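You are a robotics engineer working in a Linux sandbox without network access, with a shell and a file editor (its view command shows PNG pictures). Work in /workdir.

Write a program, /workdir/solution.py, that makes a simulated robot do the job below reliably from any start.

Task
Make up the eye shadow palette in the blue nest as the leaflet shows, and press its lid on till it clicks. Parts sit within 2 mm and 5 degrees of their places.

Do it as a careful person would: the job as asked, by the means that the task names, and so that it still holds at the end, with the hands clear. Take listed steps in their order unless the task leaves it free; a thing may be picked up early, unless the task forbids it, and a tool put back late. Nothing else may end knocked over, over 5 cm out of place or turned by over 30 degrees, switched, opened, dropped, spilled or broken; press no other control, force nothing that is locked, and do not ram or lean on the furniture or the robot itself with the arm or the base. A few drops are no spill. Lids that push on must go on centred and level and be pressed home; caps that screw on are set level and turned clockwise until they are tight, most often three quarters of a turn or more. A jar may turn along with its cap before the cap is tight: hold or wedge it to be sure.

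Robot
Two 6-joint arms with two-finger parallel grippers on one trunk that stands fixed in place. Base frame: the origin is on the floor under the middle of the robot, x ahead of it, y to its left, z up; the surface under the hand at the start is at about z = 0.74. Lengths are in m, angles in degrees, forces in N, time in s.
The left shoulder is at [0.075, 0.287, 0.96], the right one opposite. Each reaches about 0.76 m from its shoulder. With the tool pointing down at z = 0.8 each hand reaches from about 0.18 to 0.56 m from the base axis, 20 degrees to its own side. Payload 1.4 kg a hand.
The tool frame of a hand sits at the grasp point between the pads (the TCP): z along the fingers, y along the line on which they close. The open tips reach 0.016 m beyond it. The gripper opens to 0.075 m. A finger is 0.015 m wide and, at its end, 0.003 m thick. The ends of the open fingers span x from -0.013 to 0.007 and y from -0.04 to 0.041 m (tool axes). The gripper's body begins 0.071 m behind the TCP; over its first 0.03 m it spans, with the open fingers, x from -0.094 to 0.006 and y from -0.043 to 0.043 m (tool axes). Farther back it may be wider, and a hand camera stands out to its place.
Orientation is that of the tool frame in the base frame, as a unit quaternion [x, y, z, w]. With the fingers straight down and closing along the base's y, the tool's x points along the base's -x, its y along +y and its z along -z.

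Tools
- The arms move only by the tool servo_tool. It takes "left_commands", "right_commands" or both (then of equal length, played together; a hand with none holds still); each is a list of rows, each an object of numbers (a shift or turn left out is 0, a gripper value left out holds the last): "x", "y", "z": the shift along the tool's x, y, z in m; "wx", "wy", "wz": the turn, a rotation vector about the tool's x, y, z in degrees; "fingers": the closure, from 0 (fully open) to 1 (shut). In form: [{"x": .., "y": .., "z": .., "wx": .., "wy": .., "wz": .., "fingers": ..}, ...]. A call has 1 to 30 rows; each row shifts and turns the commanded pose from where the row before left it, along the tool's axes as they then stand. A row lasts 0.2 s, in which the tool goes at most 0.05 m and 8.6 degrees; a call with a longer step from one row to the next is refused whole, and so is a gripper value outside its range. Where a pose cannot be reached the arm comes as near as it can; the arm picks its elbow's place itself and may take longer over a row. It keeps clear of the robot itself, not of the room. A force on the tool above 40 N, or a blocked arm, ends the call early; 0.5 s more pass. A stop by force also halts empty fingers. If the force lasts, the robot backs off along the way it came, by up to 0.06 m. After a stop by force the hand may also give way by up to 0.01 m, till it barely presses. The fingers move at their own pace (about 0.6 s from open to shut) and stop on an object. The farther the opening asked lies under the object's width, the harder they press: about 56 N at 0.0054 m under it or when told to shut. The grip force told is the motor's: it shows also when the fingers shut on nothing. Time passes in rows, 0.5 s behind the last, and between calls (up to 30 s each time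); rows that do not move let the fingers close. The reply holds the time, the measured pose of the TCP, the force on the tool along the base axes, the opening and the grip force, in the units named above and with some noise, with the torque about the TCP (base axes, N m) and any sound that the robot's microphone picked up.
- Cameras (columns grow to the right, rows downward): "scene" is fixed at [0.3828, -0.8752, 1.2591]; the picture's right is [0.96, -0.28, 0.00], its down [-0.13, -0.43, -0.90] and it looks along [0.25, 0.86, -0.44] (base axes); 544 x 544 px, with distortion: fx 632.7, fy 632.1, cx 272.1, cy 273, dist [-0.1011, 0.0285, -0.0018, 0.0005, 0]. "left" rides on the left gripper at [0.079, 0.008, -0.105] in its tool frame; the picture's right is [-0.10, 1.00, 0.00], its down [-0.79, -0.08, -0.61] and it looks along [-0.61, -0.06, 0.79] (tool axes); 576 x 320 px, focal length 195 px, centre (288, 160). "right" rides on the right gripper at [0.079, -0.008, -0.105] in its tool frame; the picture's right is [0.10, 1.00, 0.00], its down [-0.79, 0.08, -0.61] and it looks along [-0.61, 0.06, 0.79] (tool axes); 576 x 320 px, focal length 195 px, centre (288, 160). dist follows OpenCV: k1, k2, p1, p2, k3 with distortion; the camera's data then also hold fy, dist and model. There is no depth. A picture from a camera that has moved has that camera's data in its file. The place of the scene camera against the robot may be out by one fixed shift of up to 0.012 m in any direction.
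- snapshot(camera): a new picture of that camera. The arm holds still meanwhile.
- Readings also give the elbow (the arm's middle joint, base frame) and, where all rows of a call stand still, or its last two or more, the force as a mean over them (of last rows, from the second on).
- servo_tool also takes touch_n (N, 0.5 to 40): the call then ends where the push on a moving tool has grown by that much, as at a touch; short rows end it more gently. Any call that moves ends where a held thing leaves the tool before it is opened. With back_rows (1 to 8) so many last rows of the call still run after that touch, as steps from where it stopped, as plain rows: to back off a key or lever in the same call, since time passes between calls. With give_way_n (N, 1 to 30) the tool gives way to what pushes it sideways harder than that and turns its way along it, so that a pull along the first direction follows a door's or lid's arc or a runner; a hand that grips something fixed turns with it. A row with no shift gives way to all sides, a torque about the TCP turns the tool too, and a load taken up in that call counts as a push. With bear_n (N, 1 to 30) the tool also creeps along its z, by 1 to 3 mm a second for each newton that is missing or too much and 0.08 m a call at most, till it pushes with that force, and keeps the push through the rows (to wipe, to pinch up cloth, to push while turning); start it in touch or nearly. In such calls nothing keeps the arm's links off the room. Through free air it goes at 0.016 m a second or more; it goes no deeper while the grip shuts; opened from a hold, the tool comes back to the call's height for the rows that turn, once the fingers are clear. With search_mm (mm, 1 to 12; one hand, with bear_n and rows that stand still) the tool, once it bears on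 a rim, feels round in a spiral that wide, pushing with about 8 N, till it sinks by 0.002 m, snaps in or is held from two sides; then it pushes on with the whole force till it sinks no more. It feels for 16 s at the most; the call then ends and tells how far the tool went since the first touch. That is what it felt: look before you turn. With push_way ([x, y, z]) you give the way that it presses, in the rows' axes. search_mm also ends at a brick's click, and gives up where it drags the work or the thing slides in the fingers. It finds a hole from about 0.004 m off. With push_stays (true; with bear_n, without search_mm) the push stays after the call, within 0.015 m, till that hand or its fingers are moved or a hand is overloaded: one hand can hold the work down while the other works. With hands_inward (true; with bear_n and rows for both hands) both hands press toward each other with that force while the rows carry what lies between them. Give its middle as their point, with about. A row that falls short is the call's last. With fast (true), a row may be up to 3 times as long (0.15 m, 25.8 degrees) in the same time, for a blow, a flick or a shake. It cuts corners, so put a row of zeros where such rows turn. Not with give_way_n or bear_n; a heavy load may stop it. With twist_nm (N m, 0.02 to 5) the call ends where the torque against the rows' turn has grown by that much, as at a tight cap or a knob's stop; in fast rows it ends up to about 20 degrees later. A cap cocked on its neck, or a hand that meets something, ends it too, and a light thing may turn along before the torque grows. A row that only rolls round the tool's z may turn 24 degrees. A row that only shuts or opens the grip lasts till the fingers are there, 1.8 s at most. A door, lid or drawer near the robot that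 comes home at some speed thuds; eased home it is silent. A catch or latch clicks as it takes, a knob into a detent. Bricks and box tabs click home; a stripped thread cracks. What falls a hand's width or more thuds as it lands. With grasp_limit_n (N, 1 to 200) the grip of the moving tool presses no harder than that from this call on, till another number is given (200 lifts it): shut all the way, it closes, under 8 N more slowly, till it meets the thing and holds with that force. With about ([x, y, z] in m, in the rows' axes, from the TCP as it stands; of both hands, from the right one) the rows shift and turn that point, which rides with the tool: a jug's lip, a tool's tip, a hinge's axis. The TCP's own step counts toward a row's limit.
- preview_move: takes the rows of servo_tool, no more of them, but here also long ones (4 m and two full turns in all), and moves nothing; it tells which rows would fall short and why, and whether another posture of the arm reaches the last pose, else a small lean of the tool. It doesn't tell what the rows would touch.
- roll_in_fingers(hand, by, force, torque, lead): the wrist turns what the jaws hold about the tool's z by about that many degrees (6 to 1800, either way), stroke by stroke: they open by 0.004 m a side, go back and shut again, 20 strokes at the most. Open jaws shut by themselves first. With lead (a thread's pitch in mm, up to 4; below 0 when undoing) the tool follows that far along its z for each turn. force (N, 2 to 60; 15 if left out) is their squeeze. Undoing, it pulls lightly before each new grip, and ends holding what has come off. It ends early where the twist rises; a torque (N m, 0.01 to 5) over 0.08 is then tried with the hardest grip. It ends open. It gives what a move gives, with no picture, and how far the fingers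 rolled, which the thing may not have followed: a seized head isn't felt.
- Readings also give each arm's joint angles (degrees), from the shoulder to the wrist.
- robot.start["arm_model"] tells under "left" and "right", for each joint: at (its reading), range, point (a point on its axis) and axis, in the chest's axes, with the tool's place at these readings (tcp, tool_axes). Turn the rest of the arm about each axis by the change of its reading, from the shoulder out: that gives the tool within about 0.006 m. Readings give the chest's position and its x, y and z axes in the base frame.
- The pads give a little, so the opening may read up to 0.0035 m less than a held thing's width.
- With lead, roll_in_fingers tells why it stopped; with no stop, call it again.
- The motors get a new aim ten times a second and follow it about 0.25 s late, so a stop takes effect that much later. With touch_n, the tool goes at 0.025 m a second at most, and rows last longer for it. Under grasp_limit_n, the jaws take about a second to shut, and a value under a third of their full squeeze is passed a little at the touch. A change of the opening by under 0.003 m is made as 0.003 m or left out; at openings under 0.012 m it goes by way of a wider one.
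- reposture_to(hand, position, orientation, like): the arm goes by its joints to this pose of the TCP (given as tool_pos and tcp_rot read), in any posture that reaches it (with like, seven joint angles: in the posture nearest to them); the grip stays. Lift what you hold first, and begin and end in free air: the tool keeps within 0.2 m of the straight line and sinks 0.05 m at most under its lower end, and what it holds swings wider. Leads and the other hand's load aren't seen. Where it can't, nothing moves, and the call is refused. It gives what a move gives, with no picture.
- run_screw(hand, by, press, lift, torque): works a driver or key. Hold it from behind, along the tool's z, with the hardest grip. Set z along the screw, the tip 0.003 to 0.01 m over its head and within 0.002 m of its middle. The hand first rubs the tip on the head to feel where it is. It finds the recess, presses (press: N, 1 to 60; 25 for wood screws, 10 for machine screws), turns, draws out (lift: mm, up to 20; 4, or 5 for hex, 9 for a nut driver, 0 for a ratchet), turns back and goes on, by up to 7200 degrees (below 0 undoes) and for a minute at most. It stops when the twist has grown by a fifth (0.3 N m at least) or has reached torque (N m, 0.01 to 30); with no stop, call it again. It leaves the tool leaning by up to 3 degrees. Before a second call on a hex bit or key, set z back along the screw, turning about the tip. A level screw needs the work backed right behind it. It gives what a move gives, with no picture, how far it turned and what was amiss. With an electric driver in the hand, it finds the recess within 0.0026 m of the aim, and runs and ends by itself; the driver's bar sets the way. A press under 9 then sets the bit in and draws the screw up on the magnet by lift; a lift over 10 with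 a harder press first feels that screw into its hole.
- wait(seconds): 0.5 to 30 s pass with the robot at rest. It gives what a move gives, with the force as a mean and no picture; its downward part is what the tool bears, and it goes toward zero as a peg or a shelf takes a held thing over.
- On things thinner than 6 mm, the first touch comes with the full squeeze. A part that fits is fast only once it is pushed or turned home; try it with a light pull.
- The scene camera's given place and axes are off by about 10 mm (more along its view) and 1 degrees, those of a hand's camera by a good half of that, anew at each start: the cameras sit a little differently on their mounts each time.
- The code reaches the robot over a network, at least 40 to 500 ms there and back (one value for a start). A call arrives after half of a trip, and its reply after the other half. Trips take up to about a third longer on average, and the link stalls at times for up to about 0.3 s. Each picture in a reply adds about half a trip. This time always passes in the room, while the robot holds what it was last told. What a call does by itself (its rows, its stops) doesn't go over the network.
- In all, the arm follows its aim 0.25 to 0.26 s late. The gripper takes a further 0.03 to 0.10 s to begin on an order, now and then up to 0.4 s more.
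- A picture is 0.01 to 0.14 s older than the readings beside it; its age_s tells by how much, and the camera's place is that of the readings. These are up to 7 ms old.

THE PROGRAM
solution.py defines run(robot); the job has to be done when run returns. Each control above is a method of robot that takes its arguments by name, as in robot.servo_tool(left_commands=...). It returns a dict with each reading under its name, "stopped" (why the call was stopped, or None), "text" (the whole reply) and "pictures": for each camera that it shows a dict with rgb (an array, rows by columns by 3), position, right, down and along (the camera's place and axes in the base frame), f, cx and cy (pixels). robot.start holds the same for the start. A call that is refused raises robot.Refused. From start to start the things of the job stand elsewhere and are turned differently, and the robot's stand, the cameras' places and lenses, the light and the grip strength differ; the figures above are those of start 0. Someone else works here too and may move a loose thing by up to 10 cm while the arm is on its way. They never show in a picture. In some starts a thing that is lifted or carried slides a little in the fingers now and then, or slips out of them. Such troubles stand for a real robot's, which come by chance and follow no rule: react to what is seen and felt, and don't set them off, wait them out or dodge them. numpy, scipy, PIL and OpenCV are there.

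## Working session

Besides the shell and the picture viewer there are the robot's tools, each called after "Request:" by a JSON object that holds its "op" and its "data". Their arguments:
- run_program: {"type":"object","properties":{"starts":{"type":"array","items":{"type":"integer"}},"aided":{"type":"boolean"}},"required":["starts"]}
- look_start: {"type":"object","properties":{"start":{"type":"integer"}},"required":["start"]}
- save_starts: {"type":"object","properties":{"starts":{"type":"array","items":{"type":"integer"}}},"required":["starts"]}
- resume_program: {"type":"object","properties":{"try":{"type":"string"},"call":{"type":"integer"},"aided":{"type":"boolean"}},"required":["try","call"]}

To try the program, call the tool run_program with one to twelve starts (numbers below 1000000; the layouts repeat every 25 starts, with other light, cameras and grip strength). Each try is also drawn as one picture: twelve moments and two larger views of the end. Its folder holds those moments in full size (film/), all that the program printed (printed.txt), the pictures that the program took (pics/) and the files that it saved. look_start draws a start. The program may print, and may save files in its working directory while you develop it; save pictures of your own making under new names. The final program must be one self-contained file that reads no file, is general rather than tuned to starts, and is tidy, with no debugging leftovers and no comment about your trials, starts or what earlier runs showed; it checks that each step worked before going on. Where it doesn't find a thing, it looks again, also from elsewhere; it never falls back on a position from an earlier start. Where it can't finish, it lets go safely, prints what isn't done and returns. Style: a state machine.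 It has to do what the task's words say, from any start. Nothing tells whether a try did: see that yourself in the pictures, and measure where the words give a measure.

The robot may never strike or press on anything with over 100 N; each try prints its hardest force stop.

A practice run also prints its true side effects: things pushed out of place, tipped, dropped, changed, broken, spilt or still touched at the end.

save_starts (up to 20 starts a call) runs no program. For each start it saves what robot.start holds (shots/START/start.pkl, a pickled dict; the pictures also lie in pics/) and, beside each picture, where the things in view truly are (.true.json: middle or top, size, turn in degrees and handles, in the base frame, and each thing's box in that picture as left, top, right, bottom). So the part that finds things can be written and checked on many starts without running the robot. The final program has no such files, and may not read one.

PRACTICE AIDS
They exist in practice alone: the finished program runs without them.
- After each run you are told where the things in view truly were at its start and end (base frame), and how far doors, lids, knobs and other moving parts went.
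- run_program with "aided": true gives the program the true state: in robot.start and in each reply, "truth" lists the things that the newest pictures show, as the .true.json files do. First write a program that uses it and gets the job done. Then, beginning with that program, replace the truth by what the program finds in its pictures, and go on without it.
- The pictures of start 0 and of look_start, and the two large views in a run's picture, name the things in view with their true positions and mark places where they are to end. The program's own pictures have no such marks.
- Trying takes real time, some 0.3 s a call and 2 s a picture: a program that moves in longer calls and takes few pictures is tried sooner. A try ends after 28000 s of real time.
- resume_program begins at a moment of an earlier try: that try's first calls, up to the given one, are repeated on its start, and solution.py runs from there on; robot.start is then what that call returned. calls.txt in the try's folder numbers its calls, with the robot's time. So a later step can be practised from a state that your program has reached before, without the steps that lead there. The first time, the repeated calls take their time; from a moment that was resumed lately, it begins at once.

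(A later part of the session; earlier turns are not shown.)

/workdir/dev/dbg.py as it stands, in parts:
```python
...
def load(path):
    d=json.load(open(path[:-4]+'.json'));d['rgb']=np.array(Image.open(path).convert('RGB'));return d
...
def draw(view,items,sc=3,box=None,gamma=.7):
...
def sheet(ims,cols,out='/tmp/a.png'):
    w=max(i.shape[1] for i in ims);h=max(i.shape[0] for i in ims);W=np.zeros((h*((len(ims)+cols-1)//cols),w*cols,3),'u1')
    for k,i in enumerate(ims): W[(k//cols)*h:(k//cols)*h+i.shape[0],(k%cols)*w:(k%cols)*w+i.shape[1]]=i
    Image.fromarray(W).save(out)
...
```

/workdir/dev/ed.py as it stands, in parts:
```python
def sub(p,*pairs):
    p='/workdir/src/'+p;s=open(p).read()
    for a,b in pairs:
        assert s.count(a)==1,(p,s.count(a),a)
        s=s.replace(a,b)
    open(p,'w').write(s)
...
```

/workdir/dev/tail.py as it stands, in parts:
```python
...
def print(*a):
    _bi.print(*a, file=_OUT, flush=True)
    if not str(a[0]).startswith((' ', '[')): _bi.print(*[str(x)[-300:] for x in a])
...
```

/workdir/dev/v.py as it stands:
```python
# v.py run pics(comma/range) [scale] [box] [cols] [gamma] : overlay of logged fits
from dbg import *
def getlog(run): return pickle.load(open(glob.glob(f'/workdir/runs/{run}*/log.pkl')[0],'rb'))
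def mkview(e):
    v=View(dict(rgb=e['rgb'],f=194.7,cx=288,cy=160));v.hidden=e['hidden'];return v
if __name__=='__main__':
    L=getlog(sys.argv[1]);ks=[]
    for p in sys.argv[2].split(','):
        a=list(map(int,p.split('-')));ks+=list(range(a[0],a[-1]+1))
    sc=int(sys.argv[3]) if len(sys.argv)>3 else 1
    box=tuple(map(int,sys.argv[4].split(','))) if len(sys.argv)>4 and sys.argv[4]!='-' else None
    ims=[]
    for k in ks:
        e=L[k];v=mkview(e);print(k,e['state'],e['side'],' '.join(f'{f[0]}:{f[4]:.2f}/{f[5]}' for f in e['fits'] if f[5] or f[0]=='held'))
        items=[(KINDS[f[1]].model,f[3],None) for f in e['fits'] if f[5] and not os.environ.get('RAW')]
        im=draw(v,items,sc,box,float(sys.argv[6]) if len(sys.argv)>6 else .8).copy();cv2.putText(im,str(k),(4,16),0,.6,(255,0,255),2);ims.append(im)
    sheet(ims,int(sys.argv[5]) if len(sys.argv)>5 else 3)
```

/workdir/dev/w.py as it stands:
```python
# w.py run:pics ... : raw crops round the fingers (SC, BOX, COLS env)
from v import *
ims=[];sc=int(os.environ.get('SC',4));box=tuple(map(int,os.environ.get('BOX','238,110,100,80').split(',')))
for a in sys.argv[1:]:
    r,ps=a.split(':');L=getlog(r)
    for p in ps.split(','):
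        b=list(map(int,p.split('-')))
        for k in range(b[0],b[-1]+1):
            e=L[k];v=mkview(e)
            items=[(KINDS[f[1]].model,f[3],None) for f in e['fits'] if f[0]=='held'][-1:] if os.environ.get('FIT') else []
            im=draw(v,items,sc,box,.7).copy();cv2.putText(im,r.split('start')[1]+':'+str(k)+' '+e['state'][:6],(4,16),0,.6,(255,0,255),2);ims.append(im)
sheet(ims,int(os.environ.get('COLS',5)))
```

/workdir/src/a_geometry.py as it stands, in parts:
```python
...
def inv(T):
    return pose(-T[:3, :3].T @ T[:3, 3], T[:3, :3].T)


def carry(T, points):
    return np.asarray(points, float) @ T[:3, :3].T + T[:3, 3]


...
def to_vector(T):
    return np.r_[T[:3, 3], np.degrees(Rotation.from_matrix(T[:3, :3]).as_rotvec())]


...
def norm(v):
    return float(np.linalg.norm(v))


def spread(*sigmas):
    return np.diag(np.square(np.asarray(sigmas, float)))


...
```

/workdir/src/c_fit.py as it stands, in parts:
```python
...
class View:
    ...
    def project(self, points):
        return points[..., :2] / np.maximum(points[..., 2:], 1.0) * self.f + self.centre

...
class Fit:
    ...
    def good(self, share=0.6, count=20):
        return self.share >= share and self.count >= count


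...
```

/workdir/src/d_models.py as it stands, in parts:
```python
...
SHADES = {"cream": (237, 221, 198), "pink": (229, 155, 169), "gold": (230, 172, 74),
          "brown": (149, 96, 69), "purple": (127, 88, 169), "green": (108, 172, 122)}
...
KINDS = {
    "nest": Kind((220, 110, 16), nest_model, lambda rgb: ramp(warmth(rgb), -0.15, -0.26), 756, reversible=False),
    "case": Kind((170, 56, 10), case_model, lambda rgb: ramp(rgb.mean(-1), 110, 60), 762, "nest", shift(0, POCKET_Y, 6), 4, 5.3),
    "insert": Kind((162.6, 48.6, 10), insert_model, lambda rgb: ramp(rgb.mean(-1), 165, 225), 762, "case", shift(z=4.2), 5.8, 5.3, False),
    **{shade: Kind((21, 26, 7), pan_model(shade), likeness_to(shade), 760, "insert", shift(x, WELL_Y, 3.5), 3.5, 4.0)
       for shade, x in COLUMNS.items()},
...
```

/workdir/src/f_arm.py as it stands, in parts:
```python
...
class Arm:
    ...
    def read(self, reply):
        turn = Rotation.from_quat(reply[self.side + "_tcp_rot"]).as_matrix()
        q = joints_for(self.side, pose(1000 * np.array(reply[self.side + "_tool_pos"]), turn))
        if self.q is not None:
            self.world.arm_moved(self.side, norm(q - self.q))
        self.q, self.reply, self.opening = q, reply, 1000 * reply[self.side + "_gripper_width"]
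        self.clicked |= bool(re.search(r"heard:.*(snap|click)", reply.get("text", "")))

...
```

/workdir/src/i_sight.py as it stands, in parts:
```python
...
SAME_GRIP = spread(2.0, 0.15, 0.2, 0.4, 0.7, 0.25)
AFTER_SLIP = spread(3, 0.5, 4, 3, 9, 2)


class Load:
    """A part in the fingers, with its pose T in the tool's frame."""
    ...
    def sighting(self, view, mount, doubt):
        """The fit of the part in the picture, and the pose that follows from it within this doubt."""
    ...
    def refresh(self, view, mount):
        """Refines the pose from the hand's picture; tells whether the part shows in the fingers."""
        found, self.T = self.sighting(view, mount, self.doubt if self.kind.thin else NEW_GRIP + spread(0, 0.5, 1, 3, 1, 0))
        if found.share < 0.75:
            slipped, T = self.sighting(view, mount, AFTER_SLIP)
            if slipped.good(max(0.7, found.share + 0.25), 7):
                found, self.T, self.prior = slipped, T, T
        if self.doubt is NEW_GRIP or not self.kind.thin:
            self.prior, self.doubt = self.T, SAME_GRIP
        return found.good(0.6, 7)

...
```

View /tmp/a.png

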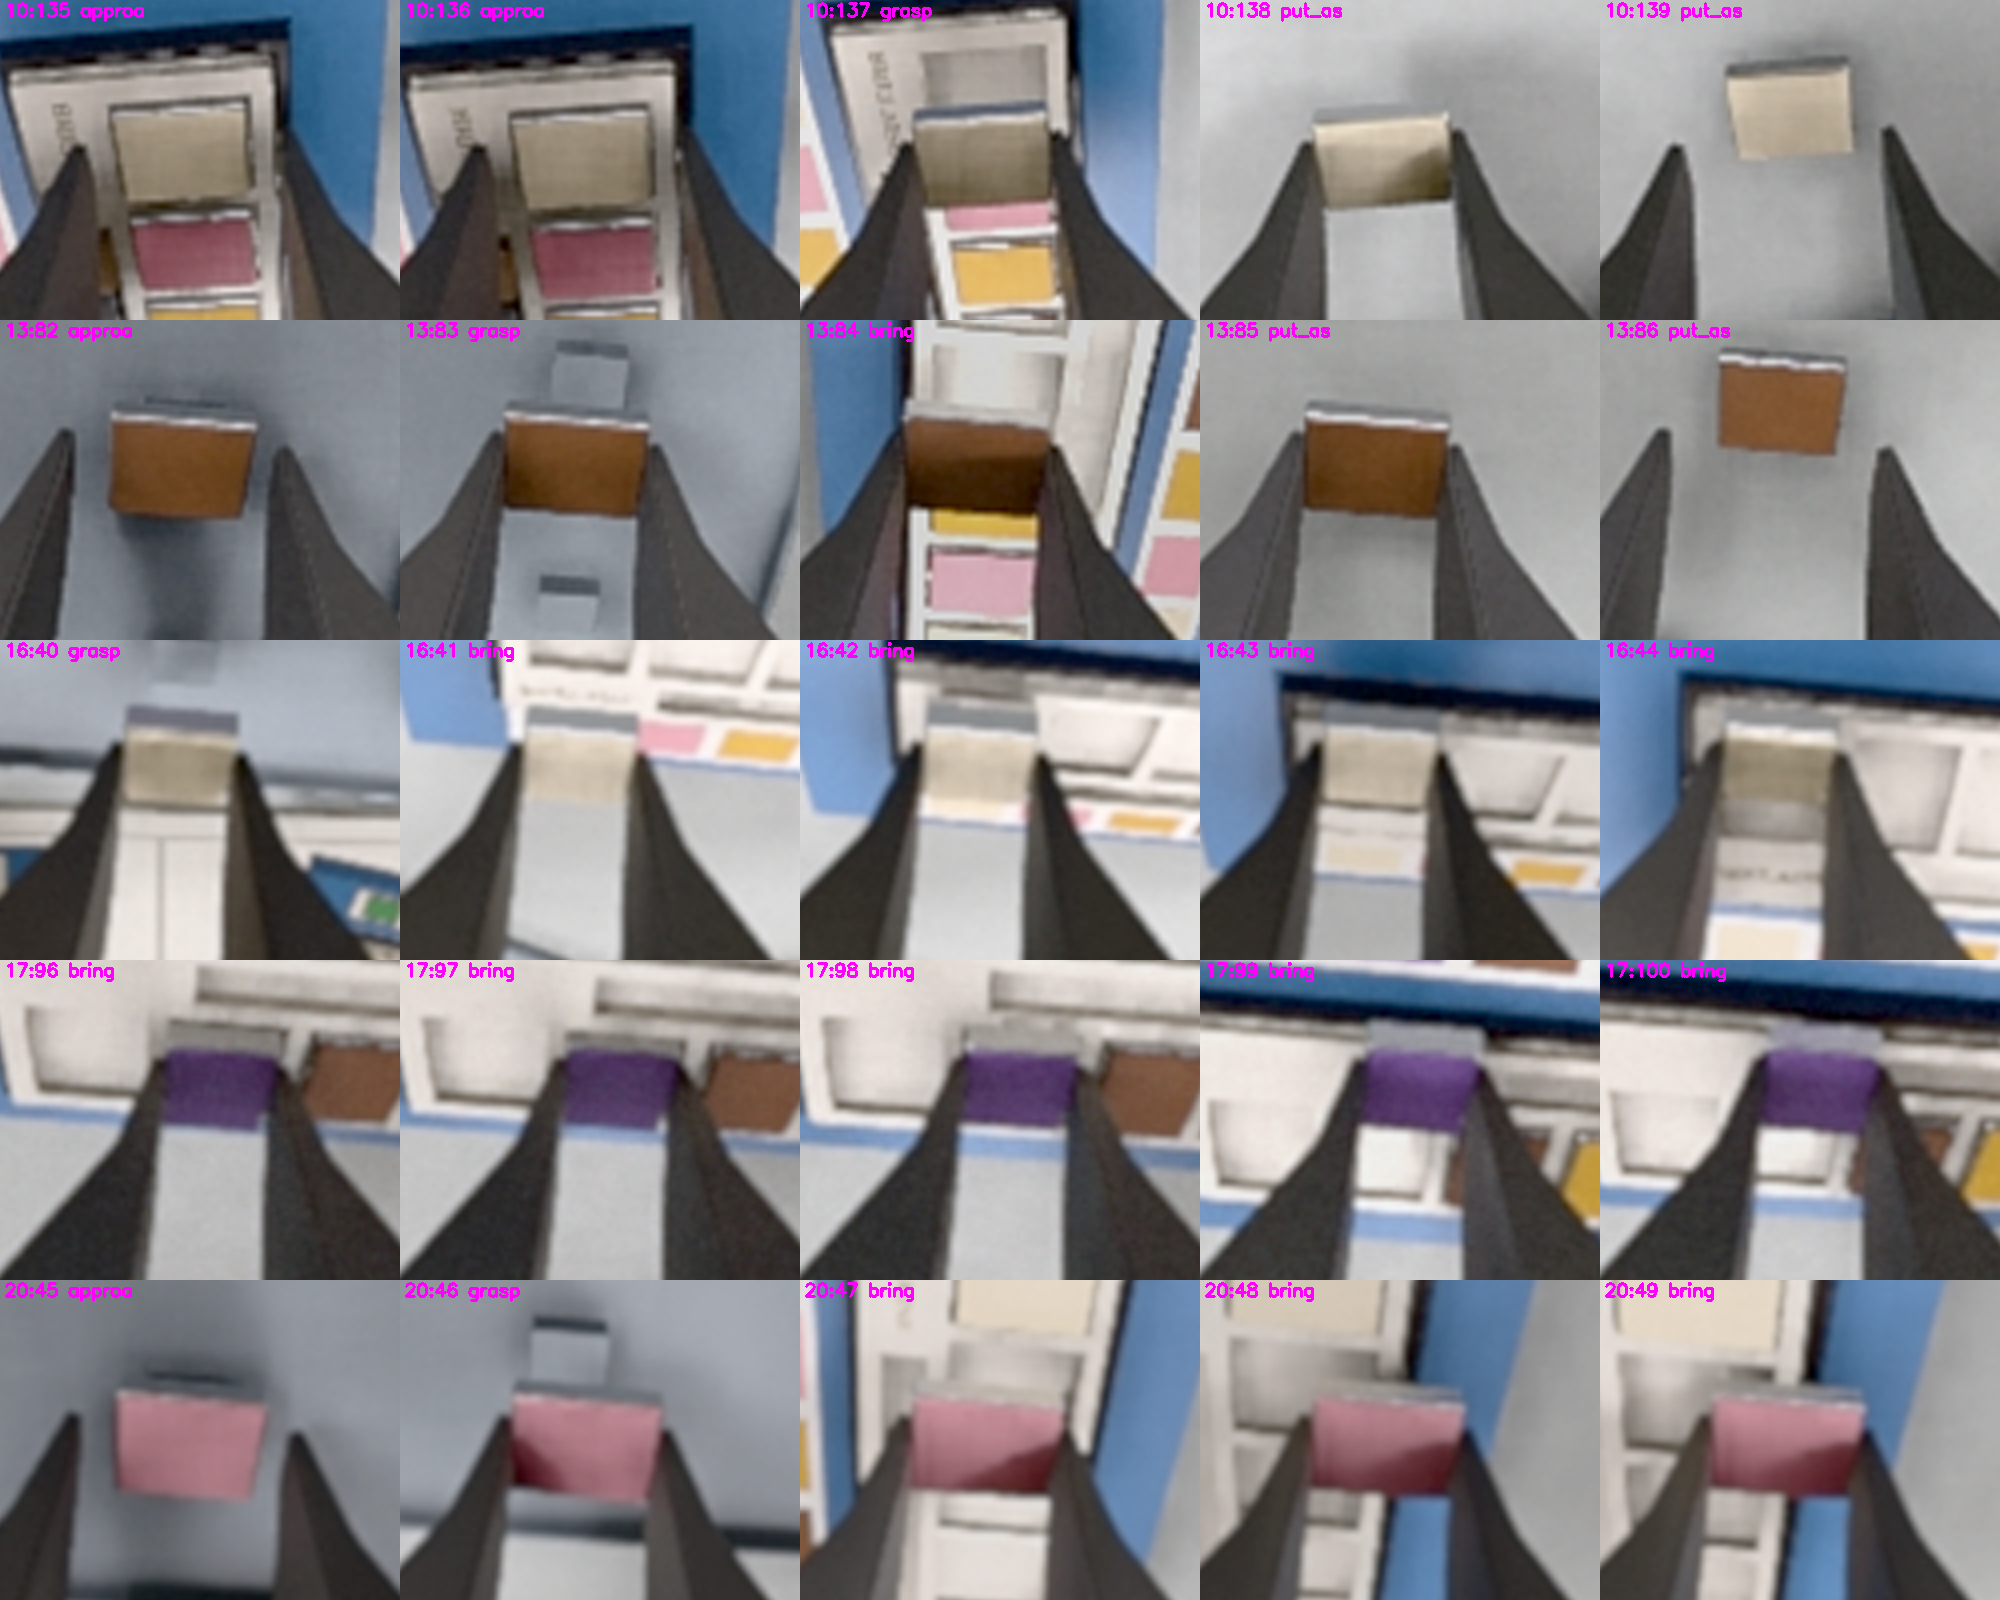

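```bash
cd /workdir/dev; cat > t26.py <<'E'
# t26.py runs : changes of the held pose between pictures (long parts)
from v import *
for f in sorted(sum([glob.glob(f'/workdir/runs/{r}*/log.pkl') for r in sys.argv[1:]],[])):
    L=pickle.load(open(f,'rb'));prev=None
    for k,e in enumerate(L):
        h=[x for x in e['fits'] if x[0]=='held']
        if not h: prev=None;continue
        x=h[0] if KINDS[h[0][1]].small else max(h,key=lambda x:x[4])
        B=e['mount']@x[3];A=prev if prev is not None else e['mount']@x[2]
        d=np.r_[B[:3,3]-A[:3,3],to_vector(B@inv(A))[3:]]
        if KINDS[x[1]].thin:
            v=mkview(e);px=norm(v.project(carry(inv(e['mount']),B[:3,3]))-v.project(carry(inv(e['mount']),A[:3,3])))
            if px>2.2 and prev is not None: print(f.split('/')[3],k,e['state'],'%.2f'%x[4],d,'px %.1f'%px)
        elif prev is not None and (norm(d[:3])>1.6 or norm(d[3:])>2): print(f.split('/')[3],k,e['state'],'%.2f'%x[4],d)
        prev=B
E
python t26.py 028 032 034 035 036
```

```text
028_start7 13 bring case 0.82 [-0.38 -0.39  1.98 -2.69  1.41 -0.27]
028_start7 14 bring case 0.79 [ 0.12 -0.28 -0.96 -4.21 -0.9  -0.51]
028_start7 15 bring case 0.79 [ 0.03  0.2   0.39  2.3  -1.79  0.34]
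028_start7 17 bring case 0.71 [ 0.03  0.14  0.28  1.78 -1.79  0.32]
028_start7 20 bring case 0.77 [-0.02 -0.18 -0.59 -1.75  1.15 -0.29]
028_start7 69 bring insert 0.98 [-0.19 -0.04  0.2  -0.15  2.68  0.  ]
028_start7 98 bring insert 0.99 [ 0.11  0.09 -0.45  1.04 -3.33 -0.06]
028_start7 101 bring insert 0.97 [ 0.11  0.09 -0.23  0.43 -2.74 -0.01]
028_start7 102 bring insert 0.97 [ 0.71 -0.02 -1.29  1.09 -4.53 -0.02]
028_start8 145 bring lid 0.83 [ 0.07 -0.04 -0.9  -2.37 -0.11  0.01]
032_start12 17 bring case 0.76 [ 1.84  0.3   0.65  4.25 -1.32  0.51]
032_start12 18 bring case 0.74 [-2.56 -0.04 -0.17  0.06 -1.46  0.04]
032_start5 126 bring applicator 0.67 [ 0.06  1.62  0.04 -0.31  0.34 -1.19] px 2.4
032_start7 14 bring case 0.83 [-0.1   0.13  0.93  2.13  0.21  0.2 ]
032_start7 16 bring case 0.68 [-0.24  0.24  0.75  1.94  0.73  0.21]
034_start7 14 bring case 0.79 [ 0.22 -0.32 -0.63 -2.89 -0.65 -0.4 ]
034_start7 16 bring case 0.78 [-0.11  0.27  0.77  3.08 -0.29  0.45]
035_start12 113 bring applicator 0.64 [-1.99 -0.76  7.7   2.58  5.92  1.68] px 4.2
035_start12 135 bring lid 0.86 [-0.05  0.07  2.81  1.22  3.09 -0.04]
035_start14 115 bring applicator 0.67 [-0.23 -1.7  -0.02  1.35 -0.6   2.39] px 2.6
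035_start19 13 bring case 0.81 [-0.23 -0.36  0.44 -2.34  0.7  -0.07]
035_start19 117 bring applicator 0.71 [ 2.22  0.8   3.04 -3.08 12.77 -0.91] px 4.9
035_start19 118 bring applicator 0.64 [ 1.17  1.39  1.28 -3.95  4.89 -0.66] px 3.0
035_start19 119 bring applicator 0.92 [ -2.92  -2.57  -5.82   1.28 -11.79   2.74] px 8.5
035_start19 120 bring applicator 0.66 [ 0.06  1.5   3.65 -0.56  4.99 -2.26] px 3.6
035_start19 121 bring applicator 0.67 [ 0.33  1.31  5.05 -1.3   7.8  -1.76] px 4.5
035_start19 122 bring applicator 1.00 [ -0.85  -2.79  -7.59   2.28 -13.38   4.14] px 7.7
035_start7 19 bring case 0.79 [-0.46 -0.54  3.49 -3.91  3.45 -0.2 ]
036_start13 22 bring case 0.78 [-0.68 -0.15  3.85  0.08  1.86 -0.07]
036_start13 150 search nest 0.89 [-0.56 -0.15  2.46 -1.91  3.05 -0.41]
036_start15 135 bring lid 0.67 [-0.21  0.21  1.85  0.07  1.19 -0.1 ]
036_start15 136 bring lid 0.74 [ 0.3  -0.16 -1.82  0.75 -0.95  0.16]
036_start16 44 bring cream 0.51 [ -7.88   0.35   6.77  -0.03 -25.79  -0.12] px 3.6
036_start16 116 bring purple 0.49 [  1.2   -0.06  -5.22   0.26 -21.22  -0.1 ] px 2.6
036_start16 117 bring purple 0.75 [ 2.07 -0.33  4.74  0.05 -0.21 -0.1 ] px 5.8
036_start16 118 bring purple 0.85 [-5.55  0.5   0.96 -0.05 -0.23  0.11] px 5.4
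036_start16 120 bring purple 1.00 [-1.47  0.05  5.56  0.03 12.45  0.16] px 2.4
036_start16 221 search nest 0.69 [-1.91 -0.33  1.37 -0.51 -1.01  0.09]
036_start17 32 bring insert 0.92 [-1.12  0.02  1.22  0.22 -0.3   0.11]
036_start17 100 bring purple 0.82 [-2.41  0.36  7.49 -0.21 11.72 -0.17] px 2.7
036_start17 155 bring applicator 0.75 [ 2.79 -0.42  0.11  5.59  7.49 -1.12] px 3.2
036_start22 130 bring applicator 0.69 [ 2.42  0.04 -0.6   2.66 10.64 -0.59] px 2.3
036_start22 131 bring applicator 0.79 [ 0.83  0.34 -6.86  0.52 -6.58 -1.22] px 4.4
036_start23 14 bring case 0.76 [-0.16 -0.51  0.94 -1.93  1.48  0.02]
036_start23 15 bring case 0.71 [-0.09 -0.16  0.39 -2.09  0.38 -0.26]
036_start23 145 bring applicator 0.75 [ 2.03 -0.78  4.44  4.64 14.83  0.35] px 5.6
036_start23 146 bring applicator 0.78 [ 1.77 -1.34 -0.4   1.39  5.01  1.24] px 2.5
036_start23 147 bring applicator 0.97 [-0.9   2.23 -1.85 -2.41 -4.13 -2.55] px 3.9
036_start23 149 bring applicator 0.72 [ 1.68 -1.07  3.37  2.96  8.28  0.76] px 4.6
036_start23 152 bring applicator 0.92 [-1.69  1.25 -3.74 -3.34 -8.48 -0.96] px 4.9
036_start23 155 bring applicator 0.71 [ 1.44 -1.4   3.76  2.53  7.85  1.21] px 4.7
036_start23 157 bring applicator 0.81 [-1.84  0.67 -1.4  -3.74 -7.47 -0.26] px 3.3
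036_start23 169 bring applicator 0.77 [ 2.48  0.18  1.46  2.66 13.49 -1.63] px 4.0
036_start23 170 bring applicator 0.63 [ -2.36  -0.39  -1.77  -2.77 -13.98   1.6 ] px 4.1
```

```bash
cd /workdir/dev; FIT=1 SC=3 BOX=228,30,120,190 COLS=7 python w.py 035_start19:116-122 036_start23:143-149 036_start22:127-133; grep -A22 "approach applicator" ../runs/036_start23/dev.txt | head -40
```

```text
[approach applicator c341 p136]
  felt 15.9 -0.2
  off [-1.4  2.   0.6 -0.1  0.  -0.1] -0.6
  off [-0.1  0.5  0.4 -0.   0.1  0. ] -0.4
[grasp applicator c352 p141]
  width 7.0 53.6
  rise [-0.9 -0.5 -0.5]
[bring applicator c357 p142]
  in hand [ 0.1  0.  -0.5  0.  -0.2 -0.2]
  gauge [ 5.8 -8.3  3.2 -0.3 -1.1 -0. ]
  down  [ 0.6 -0.4 -3.5 -0.5  8.3 -1. ] 3.0 [-4.3  1.6  0. ]
  down  [-0.7  1.5  2.  -0.6 -1.2  0.6] 2.9 [-4.6  1.8  0.5]
  down  [-1.6  0.4  7.1 -0.4  0.3  1.3] 7.4 [-4.4  1.2  0.3]
  down  [-1.5  0.5  4.9 -0.4 -1.4  0.1] 6.0 [-3.8  1.1 -0.2]
  down  [-0.6 -0.1  5.  -0.4 -1.4  0. ] 6.1 [-3.3  0.9 -0.2]
  down  [ 0.6  0.4  5.1 -0.4 -1.6  0. ] 6.4 [-3.1  0.9 -0.2]
  down  [ 0.3  0.4  5.1 -0.8 -1.4 -0. ] 6.2 [-3.3  0.8 -0.3]
  down  [ 0.1 -0.4  7.9 -0.6 -1.5 -0.1] 9.1 [-3.4  0.7 -0.3]
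  down  [-1.5  1.   5.2 -0.5 -1.6 -0. ] 6.5 [-3.5  0.8 -0.2]
  down  [ 1.1  0.3  5.  -0.5 -1.3 -0. ] 6.0 [-2.9  0.4 -0.2]
  down  [-1.   0.3  4.8 -0.6 -1.2  0. ] 5.8 [-3.3  0.3 -0.2]
  down  [ 0.5 -0.1  4.7 -0.5 -1.3 -0. ] 5.8 [-3.   0.2 -0.2]
  down  [-1.1  1.2  4.6 -0.5 -1.2  0.2] 5.5 [-3.1  0.2 -0.2]
--
[approach applicator c398 p162]
  felt 6.2 0.8
  off [ 0.9  0.4  0.6  0.2  0.3 -0. ] -0.6
[grasp applicator c407 p166]
  width 7.0 32.4
  rise [-0.3  0.5 -0.9]
[bring applicator c412 p167]
  in hand [-0.1 -0.  -0.9 -0.2 -0.2  0.1]
  gauge [-0.4 -6.   3.  -0.3 -0.3  0.1]
  down  [ 0.1 -0.8  2.7 -0.2  0.2  0.1] 2.8 [ 0.6 -0.2 -0.1]
[inspect applicator c422 p171]
  lies  cream [ 0.6  0.4 -0.4 -0.3  0.  -0.5]
  lies  pink [ 0.6  0.2 -0.8  0.4  0.8 -0.1]
  lies  gold [-0.1  0.4 -0.8  0.5  0.5  0.3]
  lies  brown [ 0.5  0.  -0.7  1.1  0.5  0.4]
  lies  cream [ 0.5  0.3 -0.5 -0.2 -0.1 -0.3]
```

View /tmp/a.png

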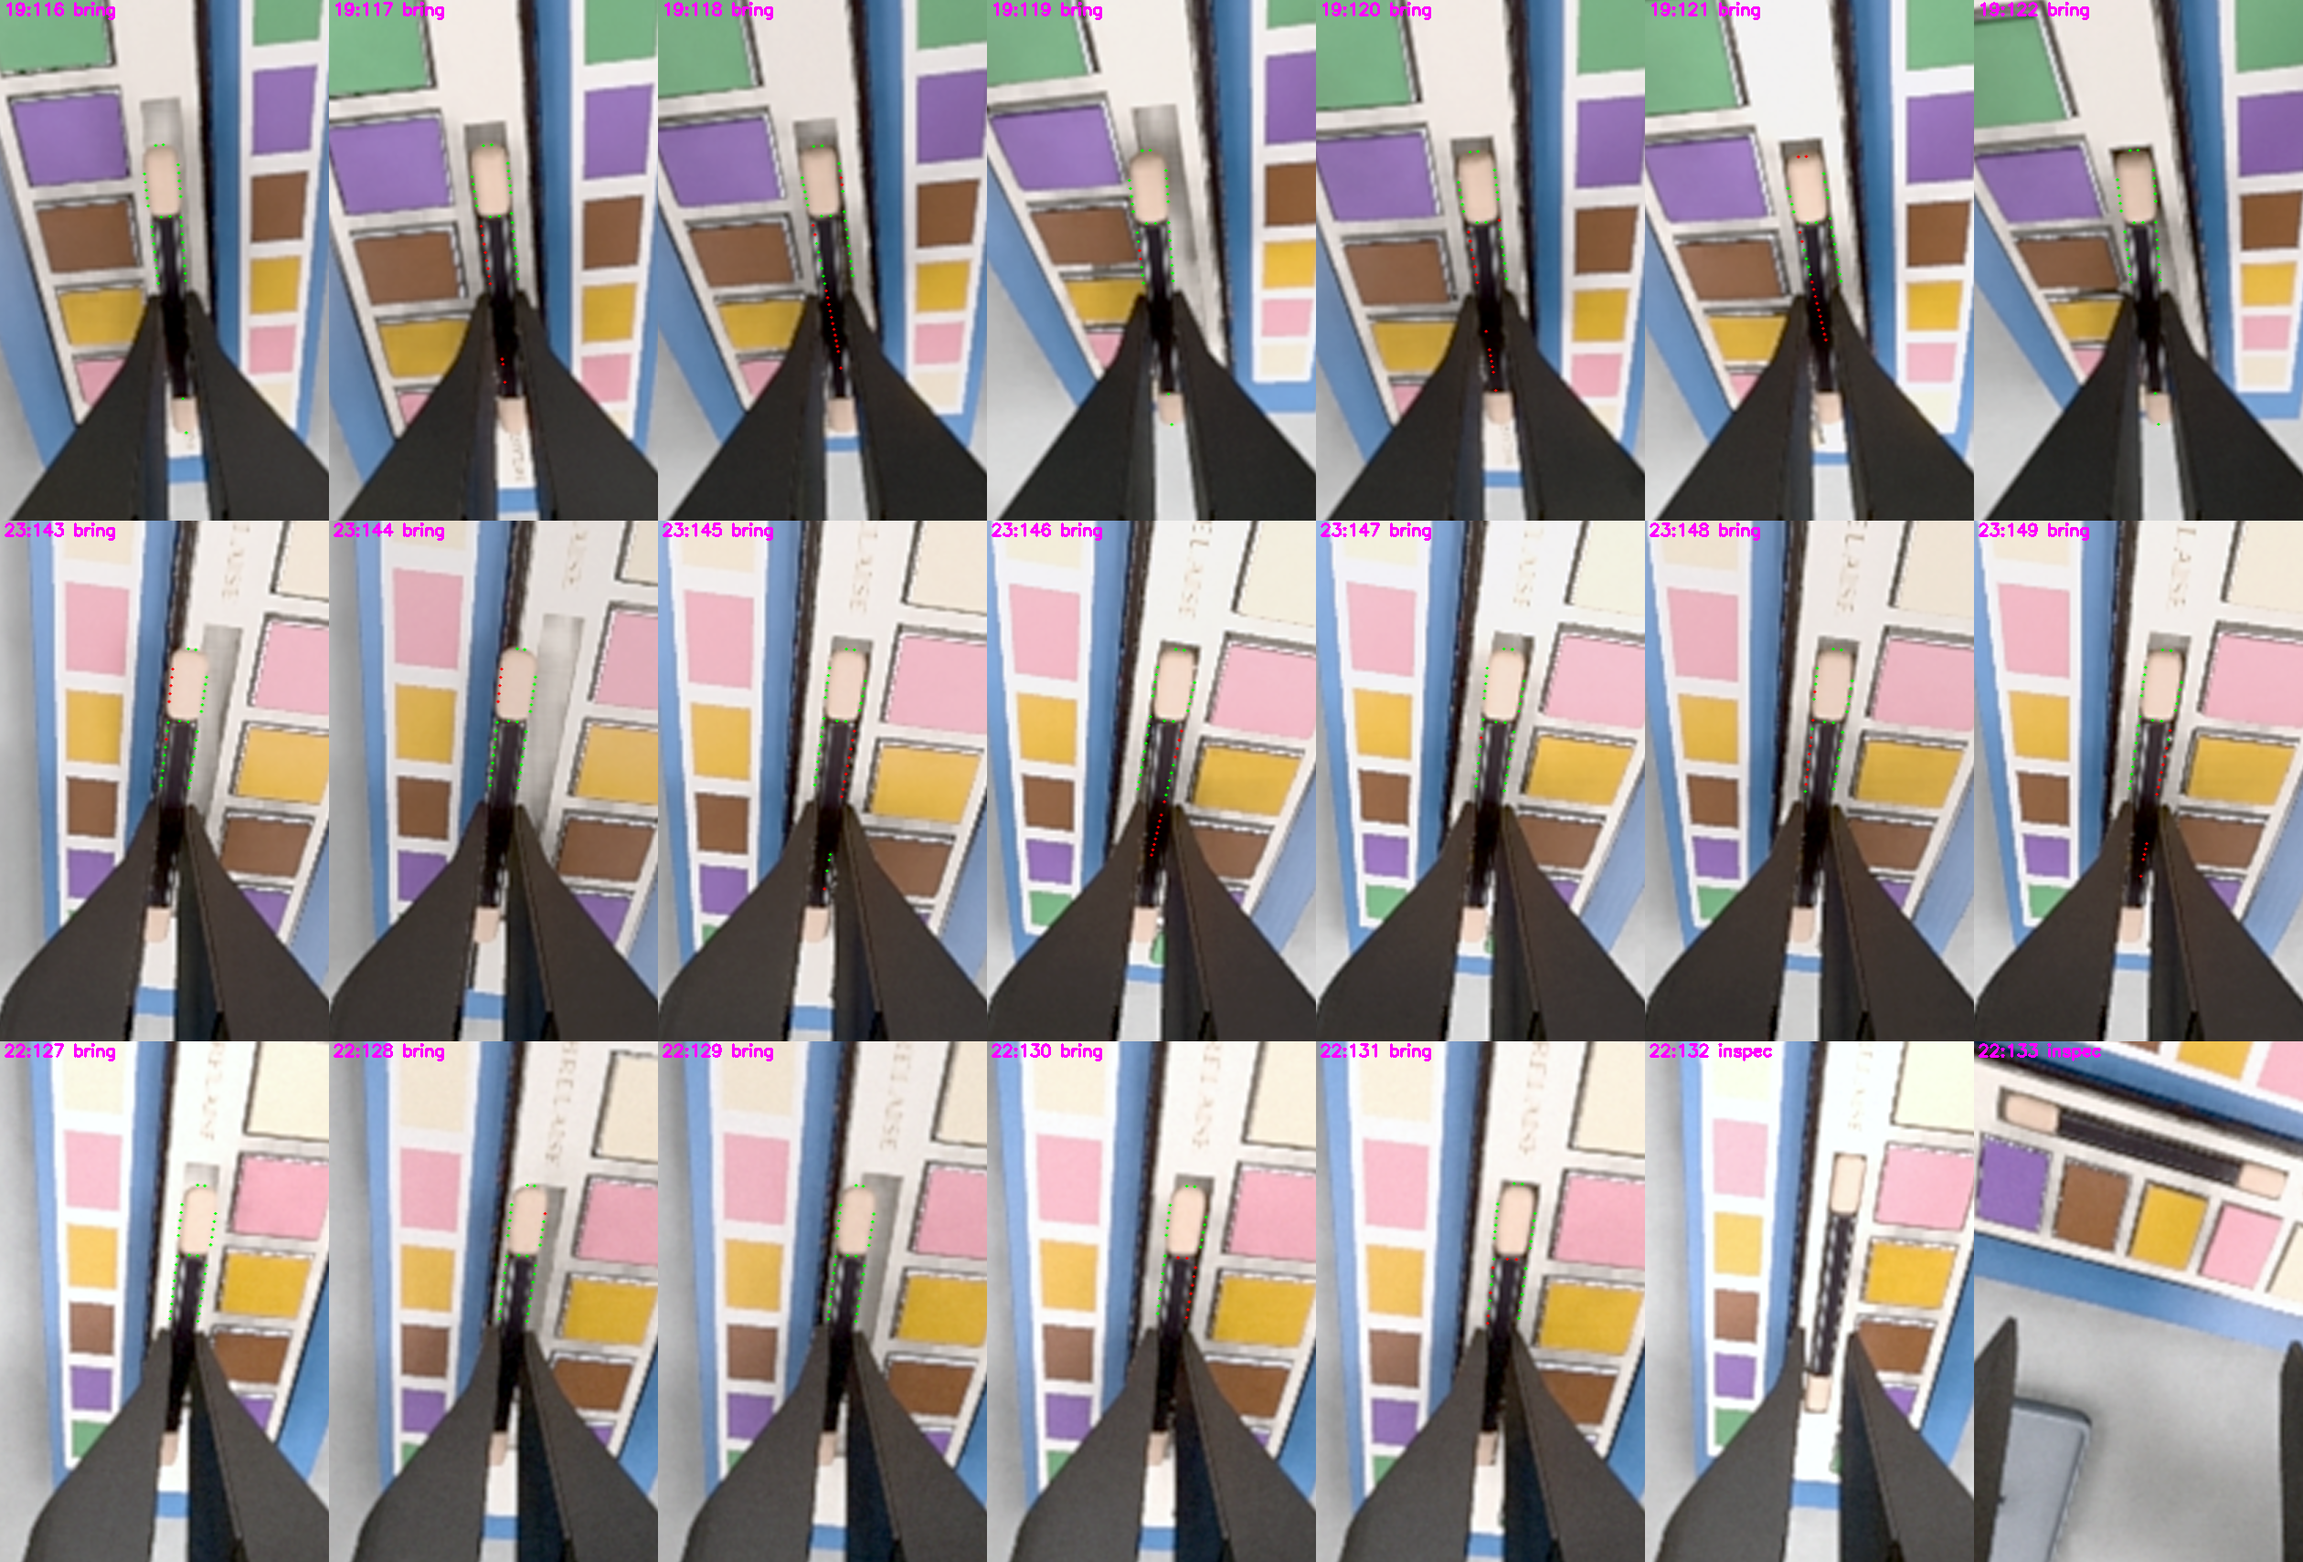

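```bash
cd /workdir/dev; SC=2 BOX=168,0,240,220 COLS=4 python w.py 036_start13:21-22,149-150 035_start12:134-135 035_start7:18-19 036_start15:20-23; grep -B6 -A8 STOP ../runs/036_start15/dev.txt
```

```text
  width 48.1 27.6
  rise [-0.1  0.4 -1.2]
[bring insert c56 p22]
  in hand [-0.  -0.4 -0.3 -0.4 -0.4 -0.1]
  down  [ 0.5 -1.7  5.3 -0.3 -0.2 -0.2] 5.7 [0. 0. 0.]
  down  [ 0.2 -0.2  2.6 -0.1  0.   0.1] 2.7 [-0.4  1.3  0.1]
   STOP 66 stopped in row 4 (left hand): the held thing left the tool; the commanded pose is now the measured one
[inspect insert c66 p26]
  lies  insert [ 0.8  0.2  0.2  0.2 -0.3 -0. ]
  lies  insert [ 0.8  0.2  0.2  0.2 -0.3 -0. ]
[search cream c67 p27]
  plan right 13 False (270, 22, 0, 0) [376. 120.]
[approach cream c72 p29]
  felt 15.4 0.6
  off [-2.6  0.5 -2.4  0.  -0.1  0.1] 3.1
```

View /tmp/a.png

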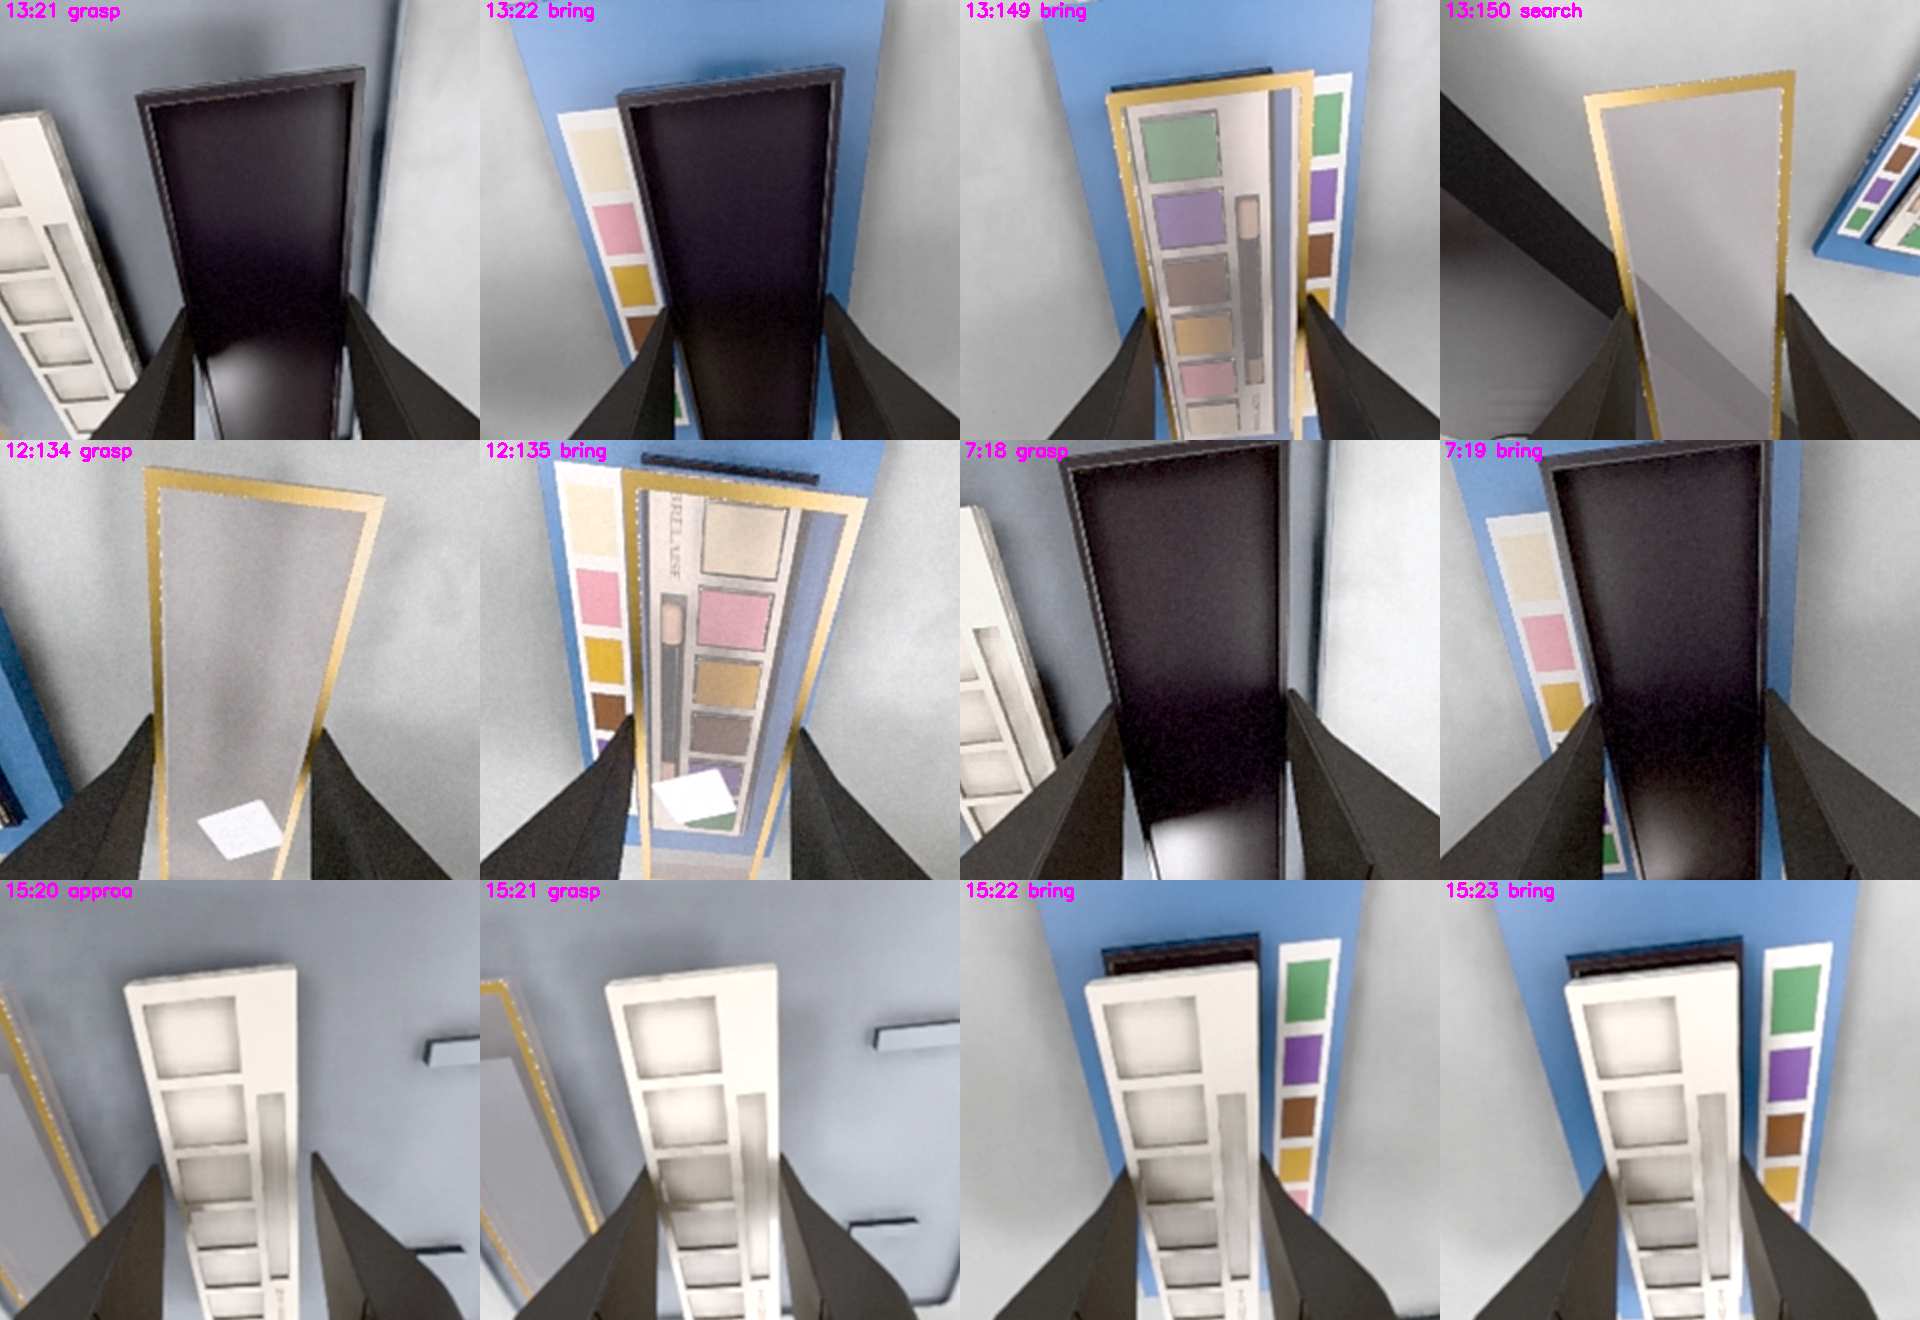

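```bash
cd /workdir; cat dev/ed.py; python - <<'E'
exec(open('/workdir/dev/ed.py').read())
sub('i_sight.py',("AFTER_SLIP = spread(3, 0.5, 4, 3, 9, 2)\n",""),
("""        if found.share < 0.75:
            slipped, T = self.sighting(view, mount, AFTER_SLIP)
            if slipped.good(max(0.7, found.share + 0.25), 7):
""","""        if found.share < 0.75:
            slipped, T = self.sighting(view, mount, spread(3, 0.5, 4, 3, self.kind.length / 20, 2))
            if slipped.good(max(0.7, found.share + (0.45 if self.kind.thin else 0.25)), 7):
"""))
E
cat > dev/t27.py <<'E'
# t27.py runs : replay of Load.refresh over each hold
from v import *
from multiprocessing import Pool
def job(f):
    L=pickle.load(open(f,'rb'));load=None;out=[];seq=[]
    def end():
        if seq:
            D=np.array([s[1] for s in seq]);m=np.median(D,0);dev=np.abs(D-m).max(0);ok=np.mean([s[2] for s in seq])
            out.append((f.split('/')[3],seq[0][0],load.name,len(seq),ok,dev,D))
    for k,e in enumerate(L):
        h=[x for x in e['fits'] if x[0]=='held']
        if not h: end();load=None;seq=[];continue
        if load is None: load=Load(h[0][1],e['mount']@h[0][2]);A=load.T
        ok=load.refresh(mkview(e),e['mount']);B=load.T
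        seq.append((k,np.r_[B[:3,3]-A[:3,3],to_vector(B@inv(A))[3:]],ok))
    end();return out
if __name__=='__main__':
    fs=sorted(sum([glob.glob(f'/workdir/runs/{r}*/log.pkl') for r in sys.argv[1:]],[]))
    R=sum(Pool(4).map(job,fs),[])
    for r in R:
        if r[5][:3].max()>.9 or r[5][3:].max()>1.6 or r[4]<.6: print(*r[:4],'seen %.2f'%r[4],r[5])
    for g in ('case','insert','lid','applicator',tuple(SHADES)):
        S=[r for r in R if r[2]==g or isinstance(g,tuple) and r[2] in g];print(str(g)[:10],len(S),np.mean([r[4] for r in S]).round(2),np.mean([r[5] for r in S],0))
E
nproc; cd dev; time python t27.py 035 036
```

```text
def sub(p,*pairs):
    p='/workdir/src/'+p;s=open(p).read()
    for a,b in pairs:
        assert s.count(a)==1,(p,s.count(a),a)
        s=s.replace(a,b)
    open(p,'w').write(s)
def between(p,a,b,new):
    p='/workdir/src/'+p;s=open(p).read()
    i=s.index(a);j=s.index(b,i) if b else len(s)
    open(p,'w').write(s[:i]+new+s[j:])
2
035_start12 74 brown 7 seen 1.00 [1.08 0.   0.3  0.   0.05 0.  ]
035_start12 134 lid 7 seen 1.00 [0.13 0.14 2.42 1.36 3.29 0.08]
035_start14 22 insert 4 seen 1.00 [1.07 0.08 0.78 0.77 0.05 0.05]
035_start14 129 lid 2 seen 0.50 [0. 0. 0. 0. 0. 0.]
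035_start19 12 case 4 seen 1.00 [0.16 0.34 0.55 1.99 0.68 0.04]
035_start19 114 applicator 10 seen 0.70 [1.   0.03 0.02 0.   0.25 0.03]
035_start7 18 case 3 seen 1.00 [0.27 0.22 3.73 1.51 3.83 0.18]
035_start7 102 brown 6 seen 1.00 [1.17 0.   0.48 0.   0.02 0.  ]
036_start10 137 cream 2 seen 0.50 [0.63 0.   0.02 0.   0.02 0.  ]
036_start11 13 case 7 seen 1.00 [0.2  0.15 1.12 0.72 1.06 0.18]
036_start11 36 cream 17 seen 0.24 [0.66 0.   0.56 0.14 0.22 0.12]
036_start13 21 case 4 seen 1.00 [0.52 0.15 4.07 0.24 2.07 0.14]
036_start13 148 lid 7 seen 1.00 [0.43 0.15 2.78 1.62 3.31 0.35]
036_start16 40 cream 9 seen 1.00 [0.9  0.   1.28 0.06 0.27 0.03]
036_start16 101 brown 7 seen 1.00 [0.91 0.   0.48 0.   0.02 0.  ]
036_start16 131 purple 2 seen 0.50 [0. 0. 0. 0. 0. 0.]
036_start16 195 gold 2 seen 0.50 [0.75 0.   0.12 0.   0.04 0.  ]
036_start16 203 gold 7 seen 0.86 [0.92 0.   0.01 0.   0.03 0.  ]
036_start16 218 lid 15 seen 1.00 [1.15 0.3  0.76 1.19 0.95 0.45]
036_start17 31 insert 4 seen 1.00 [1.05 0.01 1.07 0.18 0.3  0.09]
036_start17 91 purple 18 seen 0.72 [1.41 0.   1.58 0.04 0.26 0.14]
036_start18 11 case 5 seen 1.00 [0.34 0.27 0.46 1.67 0.55 0.3 ]
036_start20 57 gold 6 seen 1.00 [0.62 0.01 1.8  0.1  0.2  0.3 ]
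036_start20 75 brown 18 seen 0.22 [0.71 0.   0.01 0.01 0.04 0.  ]
036_start20 110 brown 18 seen 0.06 [0. 0. 0. 0. 0. 0.]
036_start20 137 brown 6 seen 0.67 [0.84 0.   1.33 0.19 0.22 0.13]
036_start22 35 cream 5 seen 1.00 [0.98 0.   0.27 0.   0.01 0.  ]
036_start22 85 brown 8 seen 1.00 [1.   0.   0.28 0.   0.06 0.  ]
036_start23 13 case 4 seen 1.00 [0.12 0.23 0.98 0.99 1.44 0.1 ]
036_start23 21 insert 1 seen 0.00 [0. 0. 0. 0. 0. 0.]
036_start3 17 case 1 seen 0.00 [0. 0. 0. 0. 0. 0.]
036_start3 126 purple 2 seen 0.50 [0. 0. 0. 0. 0. 0.]
036_start3 157 lid 10 seen 1.00 [0.06 0.1  1.52 0.39 1.81 0.32]
case 19 0.95 [0.21 0.15 0.81 0.74 0.67 0.13]
insert 18 0.94 [0.26 0.05 0.3  0.28 0.16 0.07]
lid 18 0.97 [0.19 0.11 0.6  0.65 0.77 0.13]
applicator 16 0.92 [0.34 0.03 0.04 0.01 0.13 0.04]
('cream',  110 0.92 [0.45 0.   0.16 0.01 0.04 0.01]
real	0m54.198s
user	1m41.866s
sys	0m5.206s
```

```bash
cd /workdir/dev; cat > t28.py <<'E'
# t28.py run:k0-k1 ... : replay and draw
from v import *
ims=[]
for a in sys.argv[1:]:
    r,p=a.split(':');L=getlog(r);k0,k1=map(int,p.split('-'));load=None
    for k in range(k0,k1+1):
        e=L[k];h=[x for x in e['fits'] if x[0]=='held']
        if load is None: load=Load(h[0][1],e['mount']@h[0][2])
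        v=mkview(e);found,_=load.sighting(v,e['mount'],load.doubt);load.refresh(v,e['mount'])
        im=draw(v,[(load.kind.model,found.T,None)],6,(253,125,70,55),.7).copy();cv2.putText(im,'%s:%d %.2f/%d'%(r[9:],k,found.share,found.count),(4,16),0,.6,(255,0,255),2);ims.append(im)
sheet(ims,5)
E
python t28.py 036_start11:36-40 036_start20:75-79 036_start20:110-114 036_start17:95-99
```

```text
(no output)
```

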